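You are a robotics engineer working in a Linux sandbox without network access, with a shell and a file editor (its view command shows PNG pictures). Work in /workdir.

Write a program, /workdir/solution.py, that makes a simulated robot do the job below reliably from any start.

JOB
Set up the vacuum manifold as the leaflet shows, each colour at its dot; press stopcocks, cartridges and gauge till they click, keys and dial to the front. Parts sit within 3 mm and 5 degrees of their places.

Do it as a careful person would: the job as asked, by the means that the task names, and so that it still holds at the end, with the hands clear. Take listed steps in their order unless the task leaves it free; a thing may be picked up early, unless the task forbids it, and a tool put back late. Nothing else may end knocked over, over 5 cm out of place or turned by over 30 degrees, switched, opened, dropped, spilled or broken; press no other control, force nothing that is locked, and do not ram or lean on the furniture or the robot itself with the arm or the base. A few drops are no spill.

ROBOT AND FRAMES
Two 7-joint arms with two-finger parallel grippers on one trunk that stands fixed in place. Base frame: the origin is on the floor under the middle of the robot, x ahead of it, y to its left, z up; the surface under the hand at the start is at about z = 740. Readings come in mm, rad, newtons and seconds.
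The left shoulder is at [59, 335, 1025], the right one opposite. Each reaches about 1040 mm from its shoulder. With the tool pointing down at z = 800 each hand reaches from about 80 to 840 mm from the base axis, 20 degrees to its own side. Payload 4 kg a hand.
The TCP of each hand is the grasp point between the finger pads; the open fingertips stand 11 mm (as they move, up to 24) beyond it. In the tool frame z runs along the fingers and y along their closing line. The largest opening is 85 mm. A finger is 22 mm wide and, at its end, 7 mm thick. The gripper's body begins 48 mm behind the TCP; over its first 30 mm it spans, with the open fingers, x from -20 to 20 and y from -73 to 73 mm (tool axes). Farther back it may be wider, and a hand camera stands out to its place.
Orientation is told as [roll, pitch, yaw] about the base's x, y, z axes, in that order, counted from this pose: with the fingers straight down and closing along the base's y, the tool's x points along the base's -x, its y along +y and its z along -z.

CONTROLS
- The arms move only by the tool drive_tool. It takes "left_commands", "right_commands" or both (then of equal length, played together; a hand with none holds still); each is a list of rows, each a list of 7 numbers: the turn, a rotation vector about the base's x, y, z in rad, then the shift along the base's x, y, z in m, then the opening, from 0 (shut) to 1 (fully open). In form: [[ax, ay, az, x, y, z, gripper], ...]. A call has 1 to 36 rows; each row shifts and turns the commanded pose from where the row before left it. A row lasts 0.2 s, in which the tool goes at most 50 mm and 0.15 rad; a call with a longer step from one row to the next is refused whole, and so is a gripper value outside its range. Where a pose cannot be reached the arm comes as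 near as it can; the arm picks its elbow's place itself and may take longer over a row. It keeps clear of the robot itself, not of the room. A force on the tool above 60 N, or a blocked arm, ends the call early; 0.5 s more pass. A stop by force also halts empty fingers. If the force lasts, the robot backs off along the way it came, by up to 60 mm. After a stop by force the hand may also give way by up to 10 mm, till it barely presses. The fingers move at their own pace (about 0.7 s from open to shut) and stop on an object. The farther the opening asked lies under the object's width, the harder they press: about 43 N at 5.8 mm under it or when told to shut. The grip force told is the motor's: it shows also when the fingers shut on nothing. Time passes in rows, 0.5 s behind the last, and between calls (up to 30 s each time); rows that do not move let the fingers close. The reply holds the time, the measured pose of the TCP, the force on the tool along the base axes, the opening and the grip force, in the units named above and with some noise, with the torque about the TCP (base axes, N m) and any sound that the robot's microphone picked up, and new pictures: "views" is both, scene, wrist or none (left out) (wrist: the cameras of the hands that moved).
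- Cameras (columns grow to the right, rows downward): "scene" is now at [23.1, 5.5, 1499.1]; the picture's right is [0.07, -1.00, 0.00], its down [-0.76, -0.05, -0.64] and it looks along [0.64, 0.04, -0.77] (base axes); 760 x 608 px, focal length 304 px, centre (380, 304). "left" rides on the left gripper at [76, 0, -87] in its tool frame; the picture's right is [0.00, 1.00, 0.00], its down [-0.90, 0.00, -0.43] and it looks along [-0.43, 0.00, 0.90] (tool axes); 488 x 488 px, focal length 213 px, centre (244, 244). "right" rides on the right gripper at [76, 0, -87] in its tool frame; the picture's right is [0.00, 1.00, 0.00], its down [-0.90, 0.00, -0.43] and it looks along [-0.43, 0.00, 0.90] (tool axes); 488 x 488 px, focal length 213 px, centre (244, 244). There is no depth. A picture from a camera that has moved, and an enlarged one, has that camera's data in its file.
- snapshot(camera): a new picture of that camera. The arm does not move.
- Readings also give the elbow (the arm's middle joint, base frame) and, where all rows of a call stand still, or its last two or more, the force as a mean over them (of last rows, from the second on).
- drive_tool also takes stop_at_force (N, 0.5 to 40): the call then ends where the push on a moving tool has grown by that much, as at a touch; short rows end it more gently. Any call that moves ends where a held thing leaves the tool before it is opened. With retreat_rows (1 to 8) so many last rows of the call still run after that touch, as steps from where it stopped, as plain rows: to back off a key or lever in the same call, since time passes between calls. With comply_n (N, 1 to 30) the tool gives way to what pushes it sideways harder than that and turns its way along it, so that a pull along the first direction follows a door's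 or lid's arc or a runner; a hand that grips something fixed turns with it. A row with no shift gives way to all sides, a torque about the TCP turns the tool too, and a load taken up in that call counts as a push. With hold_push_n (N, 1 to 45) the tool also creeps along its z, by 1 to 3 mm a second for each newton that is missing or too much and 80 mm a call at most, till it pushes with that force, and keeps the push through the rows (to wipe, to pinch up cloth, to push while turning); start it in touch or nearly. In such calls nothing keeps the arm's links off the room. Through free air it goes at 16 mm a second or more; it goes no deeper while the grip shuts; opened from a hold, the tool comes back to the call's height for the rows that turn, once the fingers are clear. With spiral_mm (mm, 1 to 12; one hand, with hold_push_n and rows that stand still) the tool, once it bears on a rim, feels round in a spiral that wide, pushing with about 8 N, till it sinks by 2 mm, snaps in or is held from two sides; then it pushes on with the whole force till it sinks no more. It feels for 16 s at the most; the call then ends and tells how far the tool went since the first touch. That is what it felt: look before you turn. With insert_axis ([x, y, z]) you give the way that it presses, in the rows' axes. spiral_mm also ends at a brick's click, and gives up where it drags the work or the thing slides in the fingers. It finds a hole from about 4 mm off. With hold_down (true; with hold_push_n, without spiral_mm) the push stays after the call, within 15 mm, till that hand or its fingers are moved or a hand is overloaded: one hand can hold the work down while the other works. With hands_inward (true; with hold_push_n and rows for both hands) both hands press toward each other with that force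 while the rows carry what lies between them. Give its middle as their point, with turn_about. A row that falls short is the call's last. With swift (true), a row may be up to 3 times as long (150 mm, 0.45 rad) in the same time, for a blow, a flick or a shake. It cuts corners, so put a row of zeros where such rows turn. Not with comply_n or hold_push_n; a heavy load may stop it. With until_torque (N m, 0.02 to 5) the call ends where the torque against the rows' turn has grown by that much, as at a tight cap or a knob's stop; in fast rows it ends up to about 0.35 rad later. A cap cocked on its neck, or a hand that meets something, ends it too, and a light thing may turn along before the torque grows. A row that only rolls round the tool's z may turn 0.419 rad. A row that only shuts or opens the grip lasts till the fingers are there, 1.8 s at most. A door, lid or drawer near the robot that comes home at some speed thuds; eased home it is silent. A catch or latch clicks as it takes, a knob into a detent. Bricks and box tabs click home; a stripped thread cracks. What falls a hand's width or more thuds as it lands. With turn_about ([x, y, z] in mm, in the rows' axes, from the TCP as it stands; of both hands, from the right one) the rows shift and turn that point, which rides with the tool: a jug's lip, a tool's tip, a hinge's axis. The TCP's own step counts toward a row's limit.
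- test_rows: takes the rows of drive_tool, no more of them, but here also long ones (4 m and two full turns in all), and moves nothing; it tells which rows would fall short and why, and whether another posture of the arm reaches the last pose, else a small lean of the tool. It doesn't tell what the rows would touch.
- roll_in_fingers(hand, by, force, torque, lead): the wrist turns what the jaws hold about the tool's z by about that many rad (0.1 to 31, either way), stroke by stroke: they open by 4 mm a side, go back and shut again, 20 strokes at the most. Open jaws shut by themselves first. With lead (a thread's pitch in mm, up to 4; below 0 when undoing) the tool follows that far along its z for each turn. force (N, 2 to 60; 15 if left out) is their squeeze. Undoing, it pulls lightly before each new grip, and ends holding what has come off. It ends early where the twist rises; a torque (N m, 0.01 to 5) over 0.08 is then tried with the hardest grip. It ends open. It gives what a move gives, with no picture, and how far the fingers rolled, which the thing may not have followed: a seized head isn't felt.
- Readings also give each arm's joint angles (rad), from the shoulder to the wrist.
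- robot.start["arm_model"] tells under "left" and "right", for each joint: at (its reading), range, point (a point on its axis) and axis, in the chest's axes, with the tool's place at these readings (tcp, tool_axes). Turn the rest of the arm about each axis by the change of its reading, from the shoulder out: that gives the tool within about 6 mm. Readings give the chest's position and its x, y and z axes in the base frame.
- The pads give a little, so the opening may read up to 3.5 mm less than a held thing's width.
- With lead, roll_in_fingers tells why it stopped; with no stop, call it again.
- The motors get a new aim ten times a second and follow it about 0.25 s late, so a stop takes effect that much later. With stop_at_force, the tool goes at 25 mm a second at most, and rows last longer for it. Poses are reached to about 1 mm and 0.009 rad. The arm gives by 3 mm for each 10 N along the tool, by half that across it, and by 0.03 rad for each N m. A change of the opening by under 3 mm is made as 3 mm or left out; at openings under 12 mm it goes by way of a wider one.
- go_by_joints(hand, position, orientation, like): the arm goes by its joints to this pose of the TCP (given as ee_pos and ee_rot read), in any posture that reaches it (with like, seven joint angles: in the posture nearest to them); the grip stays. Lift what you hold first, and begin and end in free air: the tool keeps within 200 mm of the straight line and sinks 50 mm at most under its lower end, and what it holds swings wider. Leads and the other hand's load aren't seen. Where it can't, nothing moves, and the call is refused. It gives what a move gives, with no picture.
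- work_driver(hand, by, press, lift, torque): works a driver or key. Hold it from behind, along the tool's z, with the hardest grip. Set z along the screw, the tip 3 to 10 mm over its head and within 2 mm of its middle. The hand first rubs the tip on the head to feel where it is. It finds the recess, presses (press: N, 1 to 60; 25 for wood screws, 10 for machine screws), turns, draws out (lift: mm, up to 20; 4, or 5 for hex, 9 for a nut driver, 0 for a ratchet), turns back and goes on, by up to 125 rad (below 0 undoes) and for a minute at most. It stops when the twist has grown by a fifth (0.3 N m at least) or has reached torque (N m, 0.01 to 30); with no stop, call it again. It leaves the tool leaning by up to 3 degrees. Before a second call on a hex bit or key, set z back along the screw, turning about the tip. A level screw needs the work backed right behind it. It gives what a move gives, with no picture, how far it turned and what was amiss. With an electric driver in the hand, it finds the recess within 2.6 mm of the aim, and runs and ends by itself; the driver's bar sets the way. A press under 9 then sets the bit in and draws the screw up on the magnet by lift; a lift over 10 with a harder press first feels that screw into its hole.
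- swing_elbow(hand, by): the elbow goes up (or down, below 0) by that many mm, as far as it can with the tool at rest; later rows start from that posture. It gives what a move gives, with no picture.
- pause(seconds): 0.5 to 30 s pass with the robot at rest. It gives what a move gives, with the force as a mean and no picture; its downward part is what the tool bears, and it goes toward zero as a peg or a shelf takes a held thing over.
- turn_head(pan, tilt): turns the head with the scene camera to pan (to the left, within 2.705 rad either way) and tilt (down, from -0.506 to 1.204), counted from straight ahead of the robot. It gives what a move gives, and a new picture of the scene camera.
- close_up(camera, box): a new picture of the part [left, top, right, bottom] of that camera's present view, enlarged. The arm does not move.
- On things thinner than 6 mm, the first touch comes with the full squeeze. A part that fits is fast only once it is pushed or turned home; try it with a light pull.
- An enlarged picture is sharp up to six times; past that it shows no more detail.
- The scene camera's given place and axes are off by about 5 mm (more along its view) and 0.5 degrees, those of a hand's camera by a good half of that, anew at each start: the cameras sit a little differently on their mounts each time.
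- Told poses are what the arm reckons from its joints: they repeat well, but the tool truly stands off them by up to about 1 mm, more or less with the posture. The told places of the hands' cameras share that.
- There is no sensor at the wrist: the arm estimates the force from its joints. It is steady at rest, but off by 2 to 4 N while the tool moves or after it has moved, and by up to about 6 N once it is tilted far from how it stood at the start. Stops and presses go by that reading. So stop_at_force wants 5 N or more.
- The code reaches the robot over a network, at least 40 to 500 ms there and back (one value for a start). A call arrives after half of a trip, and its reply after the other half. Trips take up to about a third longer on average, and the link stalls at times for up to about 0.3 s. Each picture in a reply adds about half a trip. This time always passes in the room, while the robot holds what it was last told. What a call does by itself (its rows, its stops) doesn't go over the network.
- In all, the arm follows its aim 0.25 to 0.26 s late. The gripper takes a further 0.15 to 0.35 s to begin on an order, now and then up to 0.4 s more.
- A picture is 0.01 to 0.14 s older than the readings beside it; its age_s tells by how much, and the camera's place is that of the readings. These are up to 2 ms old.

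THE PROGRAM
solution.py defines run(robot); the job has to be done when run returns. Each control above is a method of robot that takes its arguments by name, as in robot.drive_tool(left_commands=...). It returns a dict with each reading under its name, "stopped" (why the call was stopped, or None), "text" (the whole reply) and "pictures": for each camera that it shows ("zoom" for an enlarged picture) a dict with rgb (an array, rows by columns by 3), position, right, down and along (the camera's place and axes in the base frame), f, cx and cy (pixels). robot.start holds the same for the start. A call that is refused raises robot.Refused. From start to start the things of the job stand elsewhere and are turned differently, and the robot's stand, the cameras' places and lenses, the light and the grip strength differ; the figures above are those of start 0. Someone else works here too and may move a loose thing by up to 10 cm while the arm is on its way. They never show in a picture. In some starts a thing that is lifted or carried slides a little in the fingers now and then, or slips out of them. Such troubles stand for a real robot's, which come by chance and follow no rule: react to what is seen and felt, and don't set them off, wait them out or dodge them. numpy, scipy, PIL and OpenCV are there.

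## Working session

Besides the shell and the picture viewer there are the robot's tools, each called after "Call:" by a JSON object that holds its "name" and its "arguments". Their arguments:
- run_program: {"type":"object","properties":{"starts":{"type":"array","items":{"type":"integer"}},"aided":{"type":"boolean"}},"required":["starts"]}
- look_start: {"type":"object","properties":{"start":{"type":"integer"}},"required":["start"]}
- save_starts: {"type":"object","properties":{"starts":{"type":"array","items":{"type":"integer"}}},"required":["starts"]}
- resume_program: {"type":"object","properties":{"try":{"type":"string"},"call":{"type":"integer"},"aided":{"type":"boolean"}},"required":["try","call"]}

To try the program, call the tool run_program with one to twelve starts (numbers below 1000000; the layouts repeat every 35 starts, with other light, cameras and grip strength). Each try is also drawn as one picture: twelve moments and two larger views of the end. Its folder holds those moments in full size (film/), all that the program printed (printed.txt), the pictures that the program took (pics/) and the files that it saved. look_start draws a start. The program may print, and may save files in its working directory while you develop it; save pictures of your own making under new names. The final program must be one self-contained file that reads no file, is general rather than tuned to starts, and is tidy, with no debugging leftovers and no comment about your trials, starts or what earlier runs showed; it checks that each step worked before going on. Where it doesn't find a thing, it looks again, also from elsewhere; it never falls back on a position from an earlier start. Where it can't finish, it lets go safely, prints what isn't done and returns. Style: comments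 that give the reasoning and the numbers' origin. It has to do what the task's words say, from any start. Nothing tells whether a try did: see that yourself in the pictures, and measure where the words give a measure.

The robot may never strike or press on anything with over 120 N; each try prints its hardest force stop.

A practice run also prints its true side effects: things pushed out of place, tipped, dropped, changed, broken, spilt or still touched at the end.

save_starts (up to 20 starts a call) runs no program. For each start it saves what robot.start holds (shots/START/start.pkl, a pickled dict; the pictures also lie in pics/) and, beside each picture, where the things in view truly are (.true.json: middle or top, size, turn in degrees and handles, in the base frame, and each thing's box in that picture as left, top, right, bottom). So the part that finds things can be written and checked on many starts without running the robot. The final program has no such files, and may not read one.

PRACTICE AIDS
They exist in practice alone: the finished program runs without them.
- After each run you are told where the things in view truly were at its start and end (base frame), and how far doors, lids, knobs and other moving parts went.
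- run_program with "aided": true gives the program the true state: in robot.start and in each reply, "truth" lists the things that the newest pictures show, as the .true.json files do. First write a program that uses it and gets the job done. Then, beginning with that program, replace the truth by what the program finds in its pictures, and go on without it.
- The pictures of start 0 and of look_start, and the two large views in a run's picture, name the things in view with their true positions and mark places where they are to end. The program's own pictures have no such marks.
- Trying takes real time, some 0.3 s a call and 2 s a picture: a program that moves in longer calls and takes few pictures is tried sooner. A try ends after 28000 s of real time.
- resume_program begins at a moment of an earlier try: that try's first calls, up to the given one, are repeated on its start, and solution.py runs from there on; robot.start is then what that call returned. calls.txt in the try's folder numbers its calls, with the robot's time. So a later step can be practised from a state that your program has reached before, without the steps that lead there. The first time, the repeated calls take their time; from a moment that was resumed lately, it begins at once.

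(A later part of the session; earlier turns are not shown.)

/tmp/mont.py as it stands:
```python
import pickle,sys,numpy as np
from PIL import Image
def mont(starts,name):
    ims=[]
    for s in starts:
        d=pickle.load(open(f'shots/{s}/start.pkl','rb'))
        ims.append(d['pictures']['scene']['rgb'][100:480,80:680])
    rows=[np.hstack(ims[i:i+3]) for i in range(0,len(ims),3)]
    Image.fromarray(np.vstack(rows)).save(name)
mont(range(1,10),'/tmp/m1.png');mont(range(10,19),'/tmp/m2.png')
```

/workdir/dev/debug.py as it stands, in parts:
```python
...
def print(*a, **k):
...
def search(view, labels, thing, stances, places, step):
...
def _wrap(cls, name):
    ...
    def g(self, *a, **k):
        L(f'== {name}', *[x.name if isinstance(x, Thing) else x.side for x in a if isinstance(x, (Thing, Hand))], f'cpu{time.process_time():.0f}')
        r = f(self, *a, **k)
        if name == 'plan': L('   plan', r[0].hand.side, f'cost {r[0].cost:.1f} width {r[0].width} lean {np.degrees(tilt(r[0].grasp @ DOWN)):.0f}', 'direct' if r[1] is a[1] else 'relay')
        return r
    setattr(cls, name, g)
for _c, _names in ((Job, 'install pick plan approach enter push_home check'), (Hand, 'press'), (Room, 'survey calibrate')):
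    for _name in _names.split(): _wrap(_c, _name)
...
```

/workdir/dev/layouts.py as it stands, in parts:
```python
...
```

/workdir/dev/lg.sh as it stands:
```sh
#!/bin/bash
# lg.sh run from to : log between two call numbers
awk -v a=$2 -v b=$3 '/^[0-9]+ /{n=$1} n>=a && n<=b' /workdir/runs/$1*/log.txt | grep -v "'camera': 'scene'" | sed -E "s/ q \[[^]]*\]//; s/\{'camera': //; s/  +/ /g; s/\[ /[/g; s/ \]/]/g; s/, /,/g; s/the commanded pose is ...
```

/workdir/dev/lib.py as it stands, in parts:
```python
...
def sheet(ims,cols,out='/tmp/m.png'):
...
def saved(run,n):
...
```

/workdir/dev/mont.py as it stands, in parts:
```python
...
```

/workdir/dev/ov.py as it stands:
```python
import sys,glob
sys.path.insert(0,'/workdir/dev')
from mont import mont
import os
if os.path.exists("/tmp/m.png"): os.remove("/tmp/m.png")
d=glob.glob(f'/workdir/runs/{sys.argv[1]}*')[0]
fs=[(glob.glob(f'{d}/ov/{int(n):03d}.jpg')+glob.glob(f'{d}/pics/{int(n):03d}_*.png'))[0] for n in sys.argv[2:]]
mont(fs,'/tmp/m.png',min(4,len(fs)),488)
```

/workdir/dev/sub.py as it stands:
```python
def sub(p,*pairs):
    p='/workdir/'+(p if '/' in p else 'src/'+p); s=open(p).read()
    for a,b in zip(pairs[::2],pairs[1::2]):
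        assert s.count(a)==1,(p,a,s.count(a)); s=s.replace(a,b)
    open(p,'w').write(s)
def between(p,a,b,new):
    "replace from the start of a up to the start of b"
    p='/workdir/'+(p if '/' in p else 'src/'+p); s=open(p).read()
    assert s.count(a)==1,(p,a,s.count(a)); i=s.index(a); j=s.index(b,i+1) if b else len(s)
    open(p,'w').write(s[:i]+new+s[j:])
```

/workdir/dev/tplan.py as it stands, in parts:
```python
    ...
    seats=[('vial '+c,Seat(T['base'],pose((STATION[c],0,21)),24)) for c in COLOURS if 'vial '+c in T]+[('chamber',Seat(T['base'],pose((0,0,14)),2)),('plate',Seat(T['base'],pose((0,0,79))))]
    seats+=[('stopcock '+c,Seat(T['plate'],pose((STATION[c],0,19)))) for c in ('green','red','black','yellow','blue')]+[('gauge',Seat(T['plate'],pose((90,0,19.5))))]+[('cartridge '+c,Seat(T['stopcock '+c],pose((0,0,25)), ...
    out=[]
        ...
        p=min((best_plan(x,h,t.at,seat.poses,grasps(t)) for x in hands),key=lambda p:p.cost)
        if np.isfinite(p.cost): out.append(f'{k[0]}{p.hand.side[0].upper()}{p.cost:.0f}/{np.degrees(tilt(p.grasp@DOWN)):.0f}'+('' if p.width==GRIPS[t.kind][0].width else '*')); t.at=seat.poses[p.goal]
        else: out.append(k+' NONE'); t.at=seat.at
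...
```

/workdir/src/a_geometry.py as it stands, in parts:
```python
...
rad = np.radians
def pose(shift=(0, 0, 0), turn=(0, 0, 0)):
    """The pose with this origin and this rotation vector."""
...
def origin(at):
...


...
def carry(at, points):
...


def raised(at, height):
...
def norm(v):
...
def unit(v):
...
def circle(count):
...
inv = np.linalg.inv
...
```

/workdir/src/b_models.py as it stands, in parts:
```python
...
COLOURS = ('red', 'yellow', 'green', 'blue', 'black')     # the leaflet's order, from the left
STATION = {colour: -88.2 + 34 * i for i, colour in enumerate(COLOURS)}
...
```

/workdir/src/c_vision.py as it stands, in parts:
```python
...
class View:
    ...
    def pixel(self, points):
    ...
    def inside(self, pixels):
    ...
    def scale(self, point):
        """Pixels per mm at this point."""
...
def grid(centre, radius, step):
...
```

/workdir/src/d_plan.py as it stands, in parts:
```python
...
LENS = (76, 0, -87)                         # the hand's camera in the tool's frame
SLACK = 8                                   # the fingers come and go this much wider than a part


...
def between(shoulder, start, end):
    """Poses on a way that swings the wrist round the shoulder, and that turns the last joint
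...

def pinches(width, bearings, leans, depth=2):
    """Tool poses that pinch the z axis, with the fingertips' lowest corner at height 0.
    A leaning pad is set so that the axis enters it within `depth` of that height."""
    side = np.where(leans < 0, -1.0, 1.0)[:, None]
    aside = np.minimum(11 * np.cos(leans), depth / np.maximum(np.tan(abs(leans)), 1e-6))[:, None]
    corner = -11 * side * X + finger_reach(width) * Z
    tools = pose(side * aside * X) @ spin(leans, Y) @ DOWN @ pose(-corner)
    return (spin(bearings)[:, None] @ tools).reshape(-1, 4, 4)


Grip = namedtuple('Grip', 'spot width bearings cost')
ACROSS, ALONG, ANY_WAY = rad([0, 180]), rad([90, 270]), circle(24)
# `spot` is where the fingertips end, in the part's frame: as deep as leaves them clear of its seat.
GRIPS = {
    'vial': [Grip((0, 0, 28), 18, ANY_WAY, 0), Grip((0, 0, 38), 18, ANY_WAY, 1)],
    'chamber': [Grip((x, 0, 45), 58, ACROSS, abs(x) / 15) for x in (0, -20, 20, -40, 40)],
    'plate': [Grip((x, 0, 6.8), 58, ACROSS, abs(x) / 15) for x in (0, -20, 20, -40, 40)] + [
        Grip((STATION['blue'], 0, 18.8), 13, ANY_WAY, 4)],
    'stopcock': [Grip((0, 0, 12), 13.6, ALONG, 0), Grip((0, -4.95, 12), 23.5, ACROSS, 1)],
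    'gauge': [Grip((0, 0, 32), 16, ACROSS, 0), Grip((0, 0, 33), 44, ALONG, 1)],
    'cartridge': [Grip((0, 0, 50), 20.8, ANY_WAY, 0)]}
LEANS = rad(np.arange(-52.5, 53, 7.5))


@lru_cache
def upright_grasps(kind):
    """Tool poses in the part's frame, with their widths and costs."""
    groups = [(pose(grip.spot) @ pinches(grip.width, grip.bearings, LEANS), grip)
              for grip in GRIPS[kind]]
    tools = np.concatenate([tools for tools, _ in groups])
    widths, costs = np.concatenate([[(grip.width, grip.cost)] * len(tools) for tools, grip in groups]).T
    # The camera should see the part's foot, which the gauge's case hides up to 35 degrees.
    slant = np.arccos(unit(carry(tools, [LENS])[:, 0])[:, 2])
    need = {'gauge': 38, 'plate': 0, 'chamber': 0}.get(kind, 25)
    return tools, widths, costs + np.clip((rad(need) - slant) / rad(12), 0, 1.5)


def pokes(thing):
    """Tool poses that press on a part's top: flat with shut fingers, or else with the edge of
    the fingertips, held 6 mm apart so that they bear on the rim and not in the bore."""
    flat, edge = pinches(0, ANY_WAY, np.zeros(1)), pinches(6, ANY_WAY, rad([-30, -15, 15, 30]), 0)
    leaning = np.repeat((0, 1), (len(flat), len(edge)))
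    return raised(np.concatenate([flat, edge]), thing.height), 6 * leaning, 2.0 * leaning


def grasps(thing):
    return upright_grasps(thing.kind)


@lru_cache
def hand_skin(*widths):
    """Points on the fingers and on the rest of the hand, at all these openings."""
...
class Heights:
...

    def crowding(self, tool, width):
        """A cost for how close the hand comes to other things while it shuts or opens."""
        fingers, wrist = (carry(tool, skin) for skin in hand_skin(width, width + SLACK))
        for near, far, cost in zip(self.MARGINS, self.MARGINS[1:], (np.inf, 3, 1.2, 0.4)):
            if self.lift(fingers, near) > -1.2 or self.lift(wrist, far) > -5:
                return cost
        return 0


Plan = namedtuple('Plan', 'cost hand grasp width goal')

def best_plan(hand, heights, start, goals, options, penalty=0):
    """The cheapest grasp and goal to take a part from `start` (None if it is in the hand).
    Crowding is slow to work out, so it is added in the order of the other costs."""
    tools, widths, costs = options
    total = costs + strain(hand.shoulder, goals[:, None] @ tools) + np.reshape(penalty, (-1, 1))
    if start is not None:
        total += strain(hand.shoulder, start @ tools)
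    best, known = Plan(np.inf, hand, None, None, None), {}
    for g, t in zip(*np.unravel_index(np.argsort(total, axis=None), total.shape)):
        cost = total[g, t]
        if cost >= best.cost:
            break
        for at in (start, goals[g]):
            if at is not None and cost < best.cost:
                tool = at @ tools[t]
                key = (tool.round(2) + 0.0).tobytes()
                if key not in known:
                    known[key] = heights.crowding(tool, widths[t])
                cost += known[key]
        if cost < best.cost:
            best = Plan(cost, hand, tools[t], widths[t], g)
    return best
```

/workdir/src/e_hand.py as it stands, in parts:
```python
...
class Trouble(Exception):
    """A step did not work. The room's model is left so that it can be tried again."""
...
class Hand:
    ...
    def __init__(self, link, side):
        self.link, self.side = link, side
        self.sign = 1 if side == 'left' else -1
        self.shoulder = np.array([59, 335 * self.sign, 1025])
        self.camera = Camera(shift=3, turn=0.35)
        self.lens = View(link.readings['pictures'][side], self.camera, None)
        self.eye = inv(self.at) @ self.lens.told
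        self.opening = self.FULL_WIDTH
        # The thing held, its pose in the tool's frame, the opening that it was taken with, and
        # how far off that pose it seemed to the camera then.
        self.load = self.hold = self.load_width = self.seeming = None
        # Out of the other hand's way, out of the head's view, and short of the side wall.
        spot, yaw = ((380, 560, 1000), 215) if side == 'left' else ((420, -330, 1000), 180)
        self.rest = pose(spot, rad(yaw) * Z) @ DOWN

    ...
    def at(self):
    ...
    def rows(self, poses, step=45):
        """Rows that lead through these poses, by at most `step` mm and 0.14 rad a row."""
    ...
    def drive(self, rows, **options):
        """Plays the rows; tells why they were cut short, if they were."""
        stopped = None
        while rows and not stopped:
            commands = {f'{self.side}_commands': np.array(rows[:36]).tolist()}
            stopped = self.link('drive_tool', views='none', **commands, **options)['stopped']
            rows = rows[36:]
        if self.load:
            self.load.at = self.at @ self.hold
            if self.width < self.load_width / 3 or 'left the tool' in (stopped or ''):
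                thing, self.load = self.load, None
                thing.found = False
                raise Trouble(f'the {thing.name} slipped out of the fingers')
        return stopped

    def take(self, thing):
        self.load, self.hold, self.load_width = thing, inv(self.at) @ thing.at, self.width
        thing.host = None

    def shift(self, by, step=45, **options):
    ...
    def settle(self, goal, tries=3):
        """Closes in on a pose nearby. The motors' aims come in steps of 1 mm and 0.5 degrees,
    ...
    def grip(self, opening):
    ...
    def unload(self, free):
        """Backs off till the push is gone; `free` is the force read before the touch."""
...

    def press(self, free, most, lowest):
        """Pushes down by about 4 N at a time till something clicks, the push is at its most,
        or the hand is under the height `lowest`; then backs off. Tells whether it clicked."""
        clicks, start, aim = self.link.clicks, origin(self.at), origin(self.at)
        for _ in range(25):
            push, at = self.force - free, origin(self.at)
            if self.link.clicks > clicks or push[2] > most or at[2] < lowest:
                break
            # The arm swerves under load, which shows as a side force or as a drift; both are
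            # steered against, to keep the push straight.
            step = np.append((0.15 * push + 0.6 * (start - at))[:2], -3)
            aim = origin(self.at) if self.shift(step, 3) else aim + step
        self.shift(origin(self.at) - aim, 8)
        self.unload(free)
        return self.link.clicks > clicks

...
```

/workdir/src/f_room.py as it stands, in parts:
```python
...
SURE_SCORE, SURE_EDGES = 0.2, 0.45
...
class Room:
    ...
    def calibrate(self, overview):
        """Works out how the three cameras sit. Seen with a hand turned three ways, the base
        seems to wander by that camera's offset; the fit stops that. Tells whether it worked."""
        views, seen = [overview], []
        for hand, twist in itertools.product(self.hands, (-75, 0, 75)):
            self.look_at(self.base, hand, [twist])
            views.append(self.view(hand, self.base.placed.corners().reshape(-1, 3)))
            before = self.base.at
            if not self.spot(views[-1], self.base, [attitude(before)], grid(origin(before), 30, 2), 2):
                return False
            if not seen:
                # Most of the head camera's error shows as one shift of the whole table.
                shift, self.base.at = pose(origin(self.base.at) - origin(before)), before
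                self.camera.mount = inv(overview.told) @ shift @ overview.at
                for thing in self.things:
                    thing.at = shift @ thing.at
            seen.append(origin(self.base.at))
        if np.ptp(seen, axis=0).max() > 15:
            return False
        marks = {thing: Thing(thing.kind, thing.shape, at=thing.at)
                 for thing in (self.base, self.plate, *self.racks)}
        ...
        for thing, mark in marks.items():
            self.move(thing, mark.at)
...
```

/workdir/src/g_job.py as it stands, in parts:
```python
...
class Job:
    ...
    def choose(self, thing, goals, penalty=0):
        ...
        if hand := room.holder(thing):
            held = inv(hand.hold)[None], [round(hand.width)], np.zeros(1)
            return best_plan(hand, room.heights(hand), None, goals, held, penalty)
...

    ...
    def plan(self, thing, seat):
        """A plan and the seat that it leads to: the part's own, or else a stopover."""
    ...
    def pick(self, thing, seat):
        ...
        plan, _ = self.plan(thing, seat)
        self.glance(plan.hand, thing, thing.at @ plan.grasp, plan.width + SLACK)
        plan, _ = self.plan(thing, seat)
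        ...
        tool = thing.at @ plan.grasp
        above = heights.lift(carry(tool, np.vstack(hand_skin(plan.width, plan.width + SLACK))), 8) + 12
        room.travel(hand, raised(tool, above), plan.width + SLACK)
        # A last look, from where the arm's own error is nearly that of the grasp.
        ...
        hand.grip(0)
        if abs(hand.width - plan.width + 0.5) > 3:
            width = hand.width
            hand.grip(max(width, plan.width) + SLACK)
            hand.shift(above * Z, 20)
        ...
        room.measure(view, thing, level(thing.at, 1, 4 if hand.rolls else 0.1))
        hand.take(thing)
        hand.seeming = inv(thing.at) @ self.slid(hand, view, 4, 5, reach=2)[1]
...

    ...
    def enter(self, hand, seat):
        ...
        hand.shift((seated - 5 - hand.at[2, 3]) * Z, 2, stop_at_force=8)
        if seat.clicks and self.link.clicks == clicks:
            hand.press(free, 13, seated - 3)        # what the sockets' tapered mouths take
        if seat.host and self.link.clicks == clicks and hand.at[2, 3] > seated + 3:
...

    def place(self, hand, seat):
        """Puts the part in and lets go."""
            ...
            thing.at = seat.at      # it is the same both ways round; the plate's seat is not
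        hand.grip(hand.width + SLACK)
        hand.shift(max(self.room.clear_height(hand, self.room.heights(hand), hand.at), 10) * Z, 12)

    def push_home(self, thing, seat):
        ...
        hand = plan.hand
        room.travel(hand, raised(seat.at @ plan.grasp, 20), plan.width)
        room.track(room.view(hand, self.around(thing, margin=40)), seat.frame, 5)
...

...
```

```bash
cd /workdir && dev/lg.sh 022_start0 303 306 | cut -c1-200; dev/lg.sh 022_start2 311 335 | cut -c1-150; cat > /tmp/a.py <<'E'
exec(open('/workdir/dev/lib.py').read())
import os
ims=[]
for run,n0,p in (('022_start0',305,(586,-142,761)),('022_start2',311,(613,-195,750))):
    ns=sorted(int(os.path.basename(f)[:3]) for f in glob.glob(f'/workdir/runs/{run}/ov/*.pkl'))
    k=0
    for n in [n for n in ns if n>n0]:
        v,room=saved(run,n); c=v.pixel(np.array(p,float))
        if not v.inside(c): continue
        r=50*v.scale(np.array(p,float)); s=400/(2*r); M=np.array([[s,0,200-s*c[0]],[0,s,200-s*c[1]]])
        ims.append(cv2.warpAffine(np.clip(v.rgb,0,255).astype(np.uint8),M,(400,400),flags=cv2.INTER_CUBIC)); print(run,n,r); k+=1
        if k==3: break
sheet(ims,3)
E
python3 /tmp/a.py
```

```text
303 t519 r drive 3 [0. 0. 12.] at [597.0,-183.4,799.2] F [-1.3,0.3,0.0] w 23.7 43.0
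== plan yellow stopcock cpu43
 plan right cost 0.6 width 24 lean 15 direct
== approach right cpu43
304 t522 r drive 24 [14.4 285.3 106.1] at [618.7,-90.1,838.2] F [-1.9,-1.6,1.6] w 0.0 31.0 stopped in row 10 (right hand): the held thing left the tool; 
>>> the yellow stopcock slipped out of the fingers
== survey cpu43
305 t526 r drive 15 [-198.7 -239.9 161.8] at [419.9,-330.1,999.9] F [-0.7,0.3,1.2] w 0.0 31.5
311 t561 r drive 15 [-222.4 -191.9 84.7] at [420.0,-329.8,999.6] F [0.5,0.5,2.1] w 0.0 37.8
 search yellow stopcock 72696 0.65 [608. -194. 740.]
 fit yellow stopcock q0.37 d [-0.5 -0.6 0.] [-0. -0. 0.6] at [607.5 -194.6 740.] 168.6 | err [-4.5 5.3 6.] yaw -160 tilt 0/90
318 t570 l drive 11 [150.7 -140.2 -120.1] at [529.9,419.9,880.0] F [2.2,1.6,-0.4] w 22.3 0.1
319 snapshot 'left'}
 search yellow stopcock 20476 0.02 [617. 220. 740.]
320 t575 l drive 15 [110.1 0.1 0.5] at [640.0,420.1,880.4] F [0.8,0.4,1.2] w 22.3 0.0
321 snapshot 'left'}
 search yellow stopcock 45349 0.12 [498. 527. 740.]
322 t581 l drive 11 [0. -220.1 0.1] at [640.0,200.2,880.1] F [0.5,0.0,-0.2] w 22.3 0.0
323 snapshot 'left'}
 search yellow stopcock 42105 0.01 [894. -86. 740.]
324 t586 l drive 10 [-110. -100.2 0.4] at [530.0,100.3,880.1] F [0.8,1.5,0.7] w 22.3 0.1
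325 snapshot 'left'}
 search yellow stopcock 23029 0.16 [499. 373. 740.]
326 t592 l drive 19 [-150. 459.7 119.9] at [379.8,560.0,1000.7] F [2.0,-0.3,-1.3] w 22.3 0.1
327 t595 r drive 11 [109.7 149.7 -119.] at [530.4,-179.8,881.0] F [-1.8,0.2,-0.3] w 0.0 37.6
328 snapshot 'right'}
 search yellow stopcock 17775 0.17 [610. -192. 740.]
329 t600 r drive 11 [-110.4 -150.2 119.] at [419.2,-330.3,999.9] F [-1.1,1.5,0.7] w 0.0 38.6
330 t607 l drive 29 [310.3 -689.8 -120.1] at [690.1,-129.7,880.1] F [1.6,-0.1,-1.8] w 22.3 0.1
331 snapshot 'left'}
 search yellow stopcock 24511 0.37 [619. -188. 740.]
 fit yellow stopcock q0.82 d [3.1 2.1 0.] [0. -0. -6.8] at [622.1 -185.9 740.] -12.8 | err [8. 4.2 6.] yaw 18 tilt 0/90
== pick yellow stopcock cpu61
== plan yellow stopcock cpu61
>>> there is no way to take the yellow stopcock
== pick yellow stopcock cpu61
== plan yellow stopcock cpu61
>>> there is no way to take the yellow stopcock
== pick yellow stopcock cpu61
== plan yellow stopcock cpu61
>>> there is no way to take the yellow stopcock
== pick yellow stopcock cpu61
== plan yellow stopcock cpu61
>>> there is no way to take the yellow stopcock
== pick yellow stopcock cpu62
== plan yellow stopcock cpu62
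>>> there is no way to take the yellow stopcock
>>> gave up on the yellow stopcock
332 t615 l drive 29 [-310.1 689.7 119.9] at [379.8,559.7,999.8] F [3.2,-0.5,0.0] w 22.3 0.1
022_start0 311 67.0486303141011
022_start0 317 29.997241402259522
022_start0 322 67.70077834137416
022_start2 317 64.28785595766226
022_start2 323 28.014498456526248
022_start2 328 66.38238579495288
```

View /tmp/m.png

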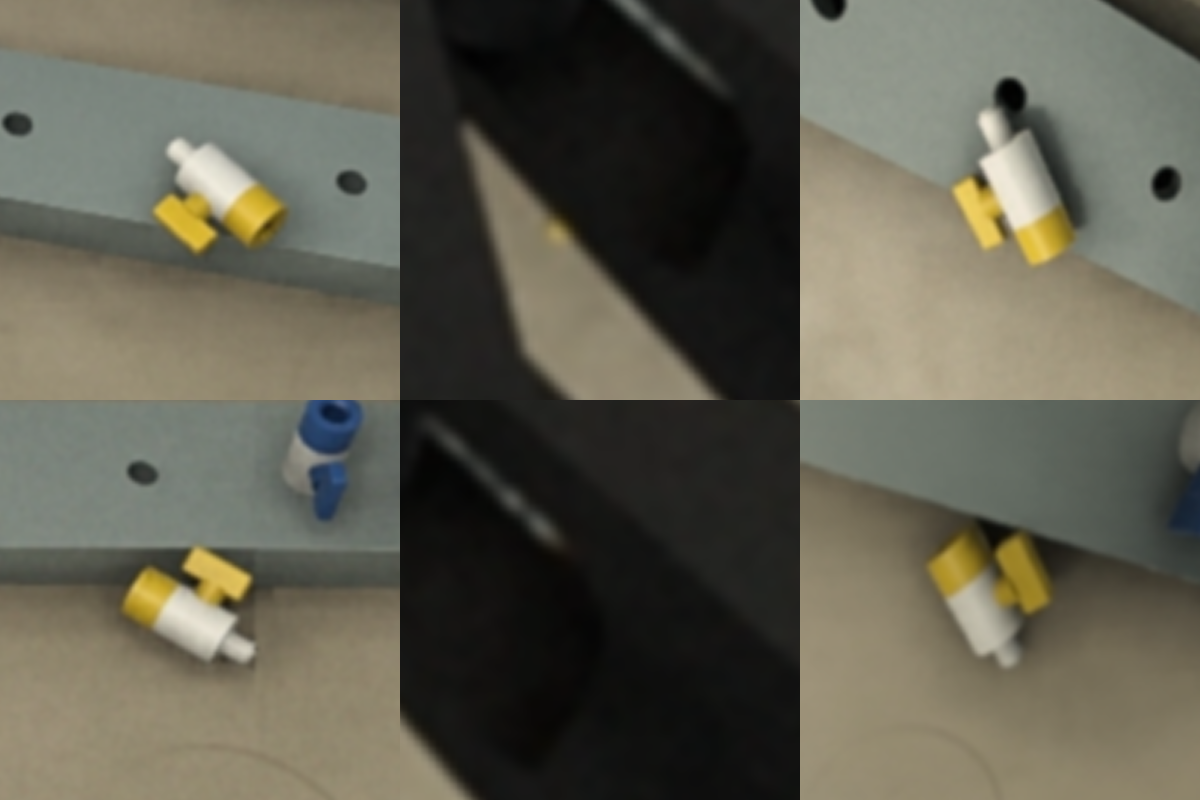

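```bash
cd /workdir && python3 - <<'E'
exec(open('/workdir/dev/sub.py').read())
sub('d_plan.py','''SLACK = 8                                   # the fingers come and go this much wider than a part
''','','def pinches(width, bearings, leans, depth=2):','def pinches(width, bearings, leans, depth):')
between('d_plan.py',"Grip = namedtuple(",'@lru_cache\ndef hand_skin','''ACROSS, ALONG, ANY_WAY = rad([0, 180]), rad([90, 270]), circle(24)
LEANS = rad(np.arange(-52.5, 53, 7.5))
# `spot` is where the fingertips end, in the part's frame: as deep as leaves them clear of its
# seat. `widths` are the opening when holding and when coming or going.
Grip = namedtuple('Grip', 'spot widths bearings cost leans depth', defaults=(0, LEANS, 2))
GRIPS = {
    'vial': [Grip((0, 0, 28), (18, 26), ANY_WAY), Grip((0, 0, 38), (18, 26), ANY_WAY, 1)],
    'chamber': [Grip((x, 0, 45), (58, 66), ACROSS, abs(x) / 15) for x in (0, -20, 20, -40, 40)],
    'plate': [Grip((x, 0, 6.8), (58, 66), ACROSS, abs(x) / 15) for x in (0, -20, 20, -40, 40)] + [
        Grip((STATION['blue'], 0, 18.8), (13, 21), ANY_WAY, 4)],
    # The key is too narrow to bear a pad. The fingers go beside it, and open only so far as
    # the next station leaves room; else they take the collar above it.
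    'stopcock': [Grip((0, 0, 12), (13.6, 18.5), ALONG), Grip((0, 0, 25.8), (13.6, 21), ANY_WAY, 6, depth=0.5)],
    'gauge': [Grip((0, 0, 32), (16, 24), ACROSS), Grip((0, 0, 33), (44, 52), ALONG, 2)],
    # From a lean of 30 degrees on, the pads pass under the flange and hold the barrel along
    # 20 mm. Held by its flange, a cartridge swings.
    'cartridge': [Grip((0, 0, 15), (15, 27), ANY_WAY, 0, LEANS[abs(LEANS) > rad(29)], 5.5),
                  Grip((0, 0, 45), (20.8, 28), ANY_WAY, 5)]}
# Tool poses in a part's frame, with the widths and the cost of each.
Options = namedtuple('Options', 'tools widths costs')


def gathered(groups):
    """Options from groups of (tool poses, their common widths, their common cost)."""
    return Options(np.concatenate([tools for tools, _, _ in groups]),
                   [widths for tools, widths, _ in groups for _ in tools],
                   np.array([cost for tools, _, cost in groups for _ in tools], float))


@lru_cache
def upright_grasps(kind):
    tools, widths, costs = gathered([
        (pose(grip.spot) @ pinches(grip.widths[0], grip.bearings, grip.leans, grip.depth),
         grip.widths, grip.cost) for grip in GRIPS[kind]])
    # The camera should see the part's foot, which the gauge's case hides up to 35 degrees.
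    slant = np.arccos(unit(carry(tools, [LENS])[:, 0])[:, 2])
    need = {'gauge': 38, 'plate': 0, 'chamber': 0}.get(kind, 25)
    return Options(tools, widths, costs + np.clip((rad(need) - slant) / rad(12), 0, 1.5))


def pokes(thing):
    """Ways to press on a part's top: flat with shut fingers, or else with the edge of the
    fingertips, held 6 mm apart so that they bear on the rim and not in the bore."""
    return gathered([(raised(pinches(width, ANY_WAY, rad(leans), depth), thing.height), (width, width), cost)
                     for width, leans, depth, cost in ((0, [0], 1, 0), (6, [-30, -15, 15, 30], 0, 2))])


def grasps(thing):
    return upright_grasps(thing.kind)


''')
sub('d_plan.py','def crowding(self, tool, width):','def crowding(self, tool, widths):','hand_skin(width, width + SLACK))','hand_skin(*widths))',
"'cost hand grasp width goal'","'cost hand grasp widths goal'","key = (tool.round(2) + 0.0).tobytes()","key = (tool.round(2) + 0.0).tobytes(), widths[t]")
sub('e_hand.py','''        # The thing held, its pose in the tool's frame, the opening that it was taken with, and
        # how far off that pose it seemed to the camera then.
        self.load = self.hold = self.load_width = self.seeming = None''','''        # The thing held, its pose in the tool's frame, the openings that hold it and that let
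        # it go, and how far off that pose it seemed to the camera when it was taken.
        self.load = self.hold = self.widths = self.seeming = None''',
'self.width < self.load_width / 3','self.width < self.widths[0] / 3',
'''    def take(self, thing):
        self.load, self.hold, self.load_width = thing, inv(self.at) @ thing.at, self.width''','''    def take(self, thing, widths):
        self.load, self.hold, self.widths = thing, inv(self.at) @ thing.at, widths''',
'''    def press(self, free''','''    def wiggle(self, radius):
        """Bears down with about 9 N while it goes twice round a small circle, and eases off."""
        turn = np.arange(17) * np.pi / 4
        way = np.c_[radius * np.cos(turn), radius * np.sin(turn), np.maximum(-3 * np.arange(17), -12)]
        start = origin(self.at)
        aim = origin(self.at) if self.drive(self.rows(pose([0 * Z, *way, way[-1] * Z]))) else start + way[-1] * Z
        self.shift((origin(self.at) - aim) * Z, 8)

    def press(self, free''')
sub('g_job.py','''held = inv(hand.hold)[None], [round(hand.width)], np.zeros(1)''','''held = gathered([(inv(hand.hold)[None], hand.widths, 0)])''',
'thing.at @ plan.grasp, plan.width + SLACK)','thing.at @ plan.grasp, plan.widths[1])',
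'hand_skin(plan.width, plan.width + SLACK)','hand_skin(*plan.widths)',
'raised(tool, above), plan.width + SLACK)','raised(tool, above), plan.widths[1])',
'if abs(hand.width - plan.width + 0.5) > 3:','if abs(hand.width - plan.widths[0] + 0.3) > 2.5:',
'hand.grip(max(width, plan.width) + SLACK)','hand.grip(max(width + 5, plan.widths[1]))',
'hand.take(thing)','hand.take(thing, plan.widths)',
'hand.grip(hand.width + SLACK)','hand.grip(hand.widths[1])',
'plan.grasp, 20), plan.width)','plan.grasp, 20), plan.widths[0])')
between('g_job.py',"        if seat.clicks and self.link.clicks == clicks:\n            hand.press(free, 13",'    def place(','''        swings = thing.kind == 'cartridge' and hand.width > 18
        if seat.clicks and hand.at[2, 3] > seated + 2.5:
            hand.wiggle(2.5 if swings else 1.5)     # a tip sticks on its socket's tapered mouth
        # Till it clicks, a cartridge stands 3.3 mm proud.
        inside = seated + (4.8 if thing.kind == 'cartridge' else 3)
        if seat.host and self.link.clicks == clicks and hand.at[2, 3] > inside:
            hand.shift((0, 0, 0), hold_push_n=10, spiral_mm=4, insert_axis=[0, 0, -1])
            hand.unload(free)
            if hand.at[2, 3] > max(inside, seated + entry / 2):
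                hand.shift((entry + 5) * Z, 10)
                raise Trouble(f'the {thing.name} does not go in')
            if swings:
                hand.settle(pose((origin(tool) - origin(hand.at)) * (1, 1, 0)) @ hand.at)
        if seat.clicks and self.link.clicks == clicks:
            # The pads slip at about 30 N, and on the cartridge's narrow flange much sooner.
            hand.press(free, 12 if swings else 26, seated - 3)
        hand.unload(free)

''')
sub('f_room.py','''grid(origin(before), 30, 2), 2):''','''grid(origin(before), 30, 2), 2,
                             least=(SURE_SCORE, 0.2)):''')
sub('dev/debug.py','width {r[0].width}','width {r[0].widths}',"(Hand, 'press')","(Hand, 'press wiggle')")
sub('dev/tplan.py',"p.width==GRIPS[t.kind][0].width","p.widths==GRIPS[t.kind][0].widths","for c in ('green','red','black','yellow','blue')]","for c in COLOURS]")
E
grep -n SLACK src/*; cd dev && python3 tplan.py $(seq 0 19) 2>&1 | cut -c1-190
```

```text
4.263256414560601e-14 1.1368683772161603e-13 25 [-81. -72. -63. -55. -47. -39. -32. -26. -19. -13.  -7.  -1.   5.  10.  16.  21.  26.  31.  36.  41.  46.  50.  55.  59.  63.]
Traceback (most recent call last):
  File "/workdir/dev/tplan.py", line 11, in <module>
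    L=layout(s); T={}; t0=time.time()
  File "/workdir/dev/layouts.py", line 12, in layout
    L['base']=g('manifold base',(-10,0)); L['plate']=g('manifold top plate'); L['chamber']=g('glass chamber')
              ~^^^^^^^^^^^^^^^^^^^^^^^^^
  File "/workdir/dev/layouts.py", line 11, in g
    def g(n,off=(0,0),z=740): t=T[n]; a=np.radians(t['yaw']); return np.array([*t['centre'][:2],z])+rz(a)@[*off,0],a
                                ~^^^
KeyError: 'manifold base'
```

```bash
cd /workdir && python3 dev/tplan.py $(seq 0 19) 2>&1 | cut -c1-190
```

```text
4.263256414560601e-14 1.1368683772161603e-13 25 [-81. -72. -63. -55. -47. -39. -32. -26. -19. -13.  -7.  -1.   5.  10.  16.  21.  26.  31.  36.  41.  46.  50.  55.  59.  63.]
0 vR1/15 vL3/38 vR2/38 vL1/8 vL2/30 cL0/0 pL2/15 sL1/8 sR5/15 sL3/8 sR8/8* sR4/8 gR0/8 cR1/30 cR6/53 cR2/30 cR1/30 cR6/0* 1s
1 vL0/15 vL1/30 vL0/7 vR0/0 vL0/0 cL0/0 pL2/8 sR0/8 sR3/8 sR3/0 sL9/8* sR3/8 gR1/23 cR1/30 cR5/0* cR2/30 cL1/30 cR5/0* 1s
2 vR2/30 vL0/8 vL1/8 vL1/30 vL3/30 cL0/8 pL1/15 sL1/23 sL5/38 sL3/8 sR10/8* sL4/30 gR0/15 cR1/30 cR7/30* cR2/30 cR1/30 cR6/23* 1s
3 vL1/23 vL3/45 vR3/38 vL1/30 vL0/0 cL0/0 pL0/0 sL0/0 sL3/0 sL3/0 sL9/38* sL1/0 gL1/23 cR4/53 cL6/53 cL3/38 cL1/30 cL7/38* 1s
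4 vR5/53 vL2/30 vL2/30 vL0/0 vL1/23 cL0/0 pL2/0 sL0/0 sL4/8 sL3/0 sL10/15* sL3/8 gR2/30 cR3/53 cL7/53 cL3/38 cL2/30 cR7/38* 1s
5 vL0/8 vL0/0 vR2/38 vL0/0 vL1/8 cL0/0 pL0/0 sL1/8 sR5/0 sL3/8 sR9/0* sR3/0 gR0/15 cR1/30 cR6/8* cR2/30 cR1/30 cR5/0* 1s
6 vL0/0 vL0/0 vR2/23 vL1/7 vL1/23 cL0/0 pL0/8 sL0/0 sL5/8 sL3/0 sL9/45* sL3/8 gR1/23 cR2/38 cL7/53 cR2/30 cR2/30 cR6/30* 1s
7 vL1/15 vR3/45 vR2/30 vL1/15 vL1/23 cL0/0 pL5/23* sL1/15 sL5/30 sL4/8 sR9/8* sL5/15 gR0/15 cR1/30 cR6/8* cR2/30 cR1/30 cR5/0* 1s
8 vL1/8 vL1/15 vL0/0 vR1/8 vR1/8 cL0/8 pL1/0 sL0/0 sL3/0 sL3/0 sR10/8* sL3/8 gR1/15 cR1/30 cL5/0* cR2/30 cR2/30 cL6/8* 1s
9 vL2/38 vR2/38 vL0/0 vL1/23 vL1/15 cL0/0 pL7/45* sL2/8 sR8/38* sL3/8 sL10/38* sR4/8 gR1/15 cR2/38 cR7/38* cR2/30 cR2/30 cR6/23* 1s
10 vL0/0 vR2/30 vL1/15 vR1/15 vL0/8 cL0/15 pL1/15 sL0/0 sL3/0 sL3/0 sL9/38* sL3/0 gL1/23 cR2/38 cL6/15* cR2/30 cL1/30 cR6/23* 1s
11 vL2/30 vL0/0 vL0/8 vL1/30 vL0/0 cL0/0 pL0/8 sL0/0 sL2/0 sL1/0 sL7/8* sL1/0 gL1/23 cR2/38 cL6/53 cR2/30 cL1/30 cR6/23* 1s
12 vL0/0 vL0/8 vR2/30 vL0/8 vL0/0 cL0/8 pL0/0 sL0/0 sL4/8 sL3/0 sR8/8* sL3/8 gR0/15 cR1/30 cR6/15* cR1/30 cR1/30 cR5/0* 1s
13 vL0/8 vL0/0 vR0/8 vL0/8 vL1/7 cL0/8 pL0/8 sL0/0 sL4/8 sL3/0 sR9/8* sL3/8 gR0/15 cR1/30 cR5/0* cR4/30 cL3/30 cR5/0* 1s
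14 vL1/15 vL1/8 vR2/23 vL1/30 vL0/0 cL0/0 pL0/0 sL0/0 sL3/0 sL3/0 stopcock blue NONE sL3/0 gR1/15 cR2/38 cL6/15* cR2/30 cR2/30 cL6/23* 1s
15 vR0/8 vL1/15 vR0/0 vR0/0 vR3/15 cL0/8 pL0/15 sR0/0 sR3/0 sR3/0 sR9/8* sR3/0 gR1/15 cR1/30 cR5/8* cR2/30 cL1/30 cR5/0* 1s
16 vL0/0 vL0/0 vL0/0 vL1/15 vL1/15 cL0/8 pL1/8 sL0/0 sL4/8 sL3/0 sR9/8* sL3/0 gR0/15 cR1/30 cR6/15* cR2/30 cR2/30 cR6/15* 1s
17 vL0/0 vL0/0 vR2/30 vL0/0 vL1/23 cR0/15 pL4/0* sL1/8 sL4/23 sL3/0 sR9/8* sL4/8 gR0/15 cR1/30 cR5/0* cR2/30 cR2/30 cR5/0* 1s
18 vL0/0 vL0/8 vL0/0 vL0/0 vL3/38 cL0/0 pL5/15* sL1/8 sL5/23 sL1/8 sL9/38* sL2/8 gR1/30 cR3/45 cL6/53 cR3/38 cL2/30 cR8/38* 1s
19 vL1/30 vL1/8 vR0/0 vL0/8 vL1/15 cL0/8 pL0/8 sL1/15 sL4/23 sR4/15 sR9/38* sL4/23 gL1/30 cR1/30 cR6/0* cL3/38 cL1/30 cR7/30* 1s
```

```bash
cd /workdir && cat > dev/slides.py <<'E'
import sys,re,glob,numpy as np
lim=float(sys.argv[2]) if len(sys.argv)>2 else 1.8
for d in sorted(glob.glob(f'/workdir/runs/{sys.argv[1]}*')):
    on=False; fits=[]; n=0; count=0
    for l in open(d+'/log.txt'):
        if re.match(r'\d+ ',l): n=int(l.split()[0]); fits=[]
        if l.startswith('== install'): name=l.split(' cpu')[0][11:]
        if l.startswith('== approach'): on=True; count+=1
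        elif l.startswith(('== enter','== survey','== pick')): on=False
        if on and l.startswith('   fit '+name):
            fits.append(l)
            if len(fits)==2:
                v=[np.array(x.split(),float) for x in re.findall(r'\[(.*?)\]',l)]
                if np.linalg.norm(v[0])>lim or np.linalg.norm(v[1])>lim+1: print(d[14:],n,name,re.search(r'q\S+',fits[0])[0],'->',re.sub(r' +',' ',re.sub(r' at .*?(\||$)',' |',l[l.index(' q'):].strip())))
    print(d[14:],count,'carries')
E
python3 dev/slides.py 022; python3 dev/slides.py 020; grep -l "slipped\|left the tool" runs/*/printed.txt runs/*/log.txt
```

```text
022_start0 127 green vial q0.82 -> q0.75 d [2.8 0.5 0.3] [ 0.7 -4.9 -0. ] | err [ 1.9 -0.4 1.4] yaw 0 tilt 5/1
022_start0 131 green vial q0.82 -> q0.80 d [-0.1 0.1 -2.4] [ 0.1 -0.9 -0. ] | err [ 0.4 -0.4 -0.6] yaw 0 tilt 1/1
022_start0 153 chamber q0.47 -> q0.53 d [ 1.9 0.6 -0. ] [-0. 0.1 -0. ] | err [-1.9 -1.2 0.2] yaw 180 tilt 0/0
022_start0 11 carries
022_start1 35 blue vial q0.88 -> q0.89 d [0.1 1.5 2.4] [-0.6 0.9 -0. ] | err [-1.3 -1.2 -2.6] yaw 0 tilt 1/0
022_start1 93 red vial q0.84 -> q0.84 d [ 1. -0. 2.5] [1.2 0.4 0. ] | err [-2.1 5.5 -5.7] yaw 0 tilt 3/0
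022_start1 97 red vial q0.78 -> q0.87 d [ 0.8 -2.8 5.6] [ 3. 0.9 -0. ] | err [-0.8 2.2 -2.4] yaw 0 tilt 2/0
022_start1 184 green stopcock q0.10 -> q0.64 d [ 1.6 0.6 -1.2] [-0.1 -0. 0.5] | err [ 0.9 -0.6 -0.7] yaw 1 tilt 0/0
022_start1 218 red stopcock q0.26 -> q0.75 d [ 1.4 1.2 -0.1] [0.4 0. 0.8] | err [0.2 0.2 0.8] yaw 0 tilt 0/1
022_start1 389 yellow cartridge q0.53 -> q0.56 d [1.2 0.1 4.1] [ 0. -0.1 0. ] | err [1.1 0.1 2.8] yaw 0 tilt 0/1
022_start1 392 yellow cartridge q0.54 -> q0.62 d [ 1.4 -0.2 2.7] [ 0. -0.3 0. ] | err [0.6 0.9 1.7] yaw 0 tilt 1/1
022_start1 19 carries
022_start2 37 yellow vial q0.75 -> q0.79 d [1.3 0.1 3.4] [-0.3 0.7 -0. ] | err [ 1.2 0.7 -0.4] yaw 0 tilt 1/1
022_start2 40 yellow vial q0.72 -> q0.75 d [0.5 0.5 3.4] [-0.3 0.8 -0. ] | err [1.8 0.9 0.5] yaw 0 tilt 0/1
022_start2 61 blue vial q0.89 -> q0.93 d [-0. 1.5 -1.5] [-1.9 -0.7 0. ] | err [ 0. 0.1 -1.6] yaw 0 tilt 2/0
022_start2 154 chamber q0.31 -> q0.52 d [ 0.7 -0.3 -2.7] [-0. -0.2 0. ] | err [ 2. -0.3 1.5] yaw 0 tilt 1/0
022_start2 12 carries
022_start3 0 carries
020_start0 39 blue vial q0.98 -> q0.86 d [ 0.5 -3.9 -1. ] [-7.8 -1.1 -0. ] | err [-0.3 -2.7 0.2] yaw 0 tilt 8/1
020_start0 171 plate q0.83 -> q0.88 d [-0.2 -0.6 -2.1] [-0. 0.1 0.1] | err [-0.3 -1.1 -0.6] yaw -0 tilt 1/0
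020_start0 308 blue stopcock q0.84 -> q0.87 d [1.6 1.1 0.3] [ 0. 0. -0.2] | err [ 1. -0.3 1.1] yaw 1 tilt 0/0
020_start0 341 gauge q0.18 -> q0.68 d [ 7.2 0.6 -0.7] [ 0.7 -5. 1.8] |
020_start0 377 black cartridge q0.44 -> q0.43 d [ 0.6 -1.8 1.9] [-2.8 -0.4 -0.6] |
020_start0 16 carries
runs/006_start0/printed.txt
runs/014_start0/printed.txt
runs/022_start0/printed.txt
runs/022_start2/printed.txt
runs/014_start0/log.txt
runs/022_start0/log.txt
runs/022_start2/log.txt
```

```bash
cd /workdir && dev/lg.sh 022_start1 85 99 | grep -v "^ search\|close_up\|fit base" | cut -c1-140; grep -n -B3 "left the tool" runs/014_start0/log.txt | cut -c1-200 | head; grep -n -B2 "left the tool\|slipped" runs/006_start0/printed.txt | cut -c1-220 | head -8; python3 dev/ov.py 022_start1 90 93 97 184
```

```text
85 t188 l drive 6 [50.3 2.2 2.5] at [708.5,162.7,828.2] F [-0.6,-0.4,-0.2] w 25.2 0.1
86 t190 l swing 1 [0 0 0] at [708.8,162.5,828.7] F [-0.1,-0.4,0.4] w 25.2 0.1
 fit red vial q0.91 d [-0.2 -0.3 0.] [0. 0. 0.] at [708.8 159.1 740.] 0.1 | err [-0.2 0.1 0.] yaw 0 tilt 0/0
88 t192 l drive 8 [0. 0. -35.1] at [708.4,162.2,793.7] F [1.6,-0.3,0.4] w 25.2 0.0
89 t194 l drive 1 [0. 0. 0.] at [708.6,162.2,794.0] F [1.9,-0.2,0.6] w 17.2 46.3
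 fit red vial q0.68 d [1.1 0.2 0.] [-0. -0. -0.] at [709.7 159.4 740.] 0.0 | err [0.7 0.4 -0.] yaw 0 tilt 0/0
 fit red vial q0.87 d [0.1 -3.8 -8.3] [4.8 0. 0.] at [709.8 155.6 731.7] 0.0 | err [0.8 -5.6 -8.3] yaw 0 tilt 5/0
91 t196 l drive 4 [0. 0. 23.] at [708.9,162.1,817.3] F [-0.2,1.3,0.6] w 17.2 46.6
== plan red vial cpu24
 plan left cost 0.0 width 17 lean 7 direct
== approach left cpu24
92 t204 l drive 36 [-367.3 -65. 30.8] at [341.4,97.9,847.1] F [0.3,0.7,0.4] w 17.2 46.5
 fit red vial q0.84 d [0.8 0.8 0.5] [0.1 0. -0.] at [339.2 105. 785.4] -163.1 | err [-2.5 6.9 -7.7] yaw 0 tilt 4/0
 fit red vial q0.84 d [1. -0. 2.5] [1.2 0.4 0.] at [339.4 104.1 787.4] -163.1 | err [-2.1 5.5 -5.7] yaw 0 tilt 3/0
94 t206 l drive 1 [-0.6 -0.6 0.4] at [340.6,96.9,848.7] F [0.3,1.7,0.4] w 17.2 47.2
95 t206 l drive 1 [0.2 0.4 -1.2] at [340.8,96.5,847.4] F [1.5,0.6,-0.6] w 17.2 47.2
96 t208 l drive 3 [0. 0. -11.] at [341.0,97.7,835.7] F [0.4,0.2,1.5] w 17.2 46.7
 fit red vial q0.78 d [-0.1 -0.3 -0.1] [-0.1 -0. 0.] at [338.4 103.9 773.9] -163.1 | err [-2.1 6.1 -8.2] yaw 0 tilt 5/0
 fit red vial q0.87 d [0.8 -2.8 5.6] [3. 0.9 -0.] at [339.3 101.5 779.6] -163.1 | err [-0.8 2.2 -2.4] yaw 0 tilt 2/0
== enter left cpu25
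98 t212 l drive 14 [0. 0. -26.1] at [341.0,97.0,815.2] F [0.2,1.3,1.3] w 17.2 47.3 stopped in row 14 (left hand): the force on the tool chan
99 t214 l drive 1 [0. 0. 0.] at [341.0,97.0,815.2] F [0.4,1.3,0.7] w 25.2 0.2
653-   search base 18715 0.44 [562.  90. 740.]
654-   fit base q0.92 d [-0.38 -0.44  0.  ] [0.  0.  0.6] at [561.6  89.6 740. ] -171.9
655-== approach left cpu62
656:323 t556 l drive 34 [ 183.8 -470.1 -132.1] at [479.0, 465.7, 962.5] F [1.9, 0.5, 0.1] w 4.8 0.0 q [-0.276, 0.431, 0.091, 1.587, -0.07, 1.19, -0.086] stopped in row 11 (left hand): the held thing l
657:>>> the left hand did not get there (stopped in row 11 (left hand): the held thing left the tool; the commanded pose is now the measured one)
68-[ 703.  -261.3  815. ] right at [694.4, -306.5, 819.3] [-0.005, -0.012, 0.237] F [-1.7, 2.3, 21.4] w 41.9 15.6 None t 107.3 []
69-[ 703.  -261.3  815. ] right at [693.5, -306.5, 818.8] [-0.002, -0.012, 0.244] F [-4.1, 3.0, 22.2] w 42.2 30.1 None t 108.8 []
70:[ 703.  -261.3  960. ] right at [690.8, -310.7, 852.9] [0.01, 0.0, 0.243] F [-1.9, -0.8, 0.7] w 0.6 2.1 stopped in row 3 (right hand): the held thing left the tool; the commanded pose is now the measured one t 109.9 [
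```

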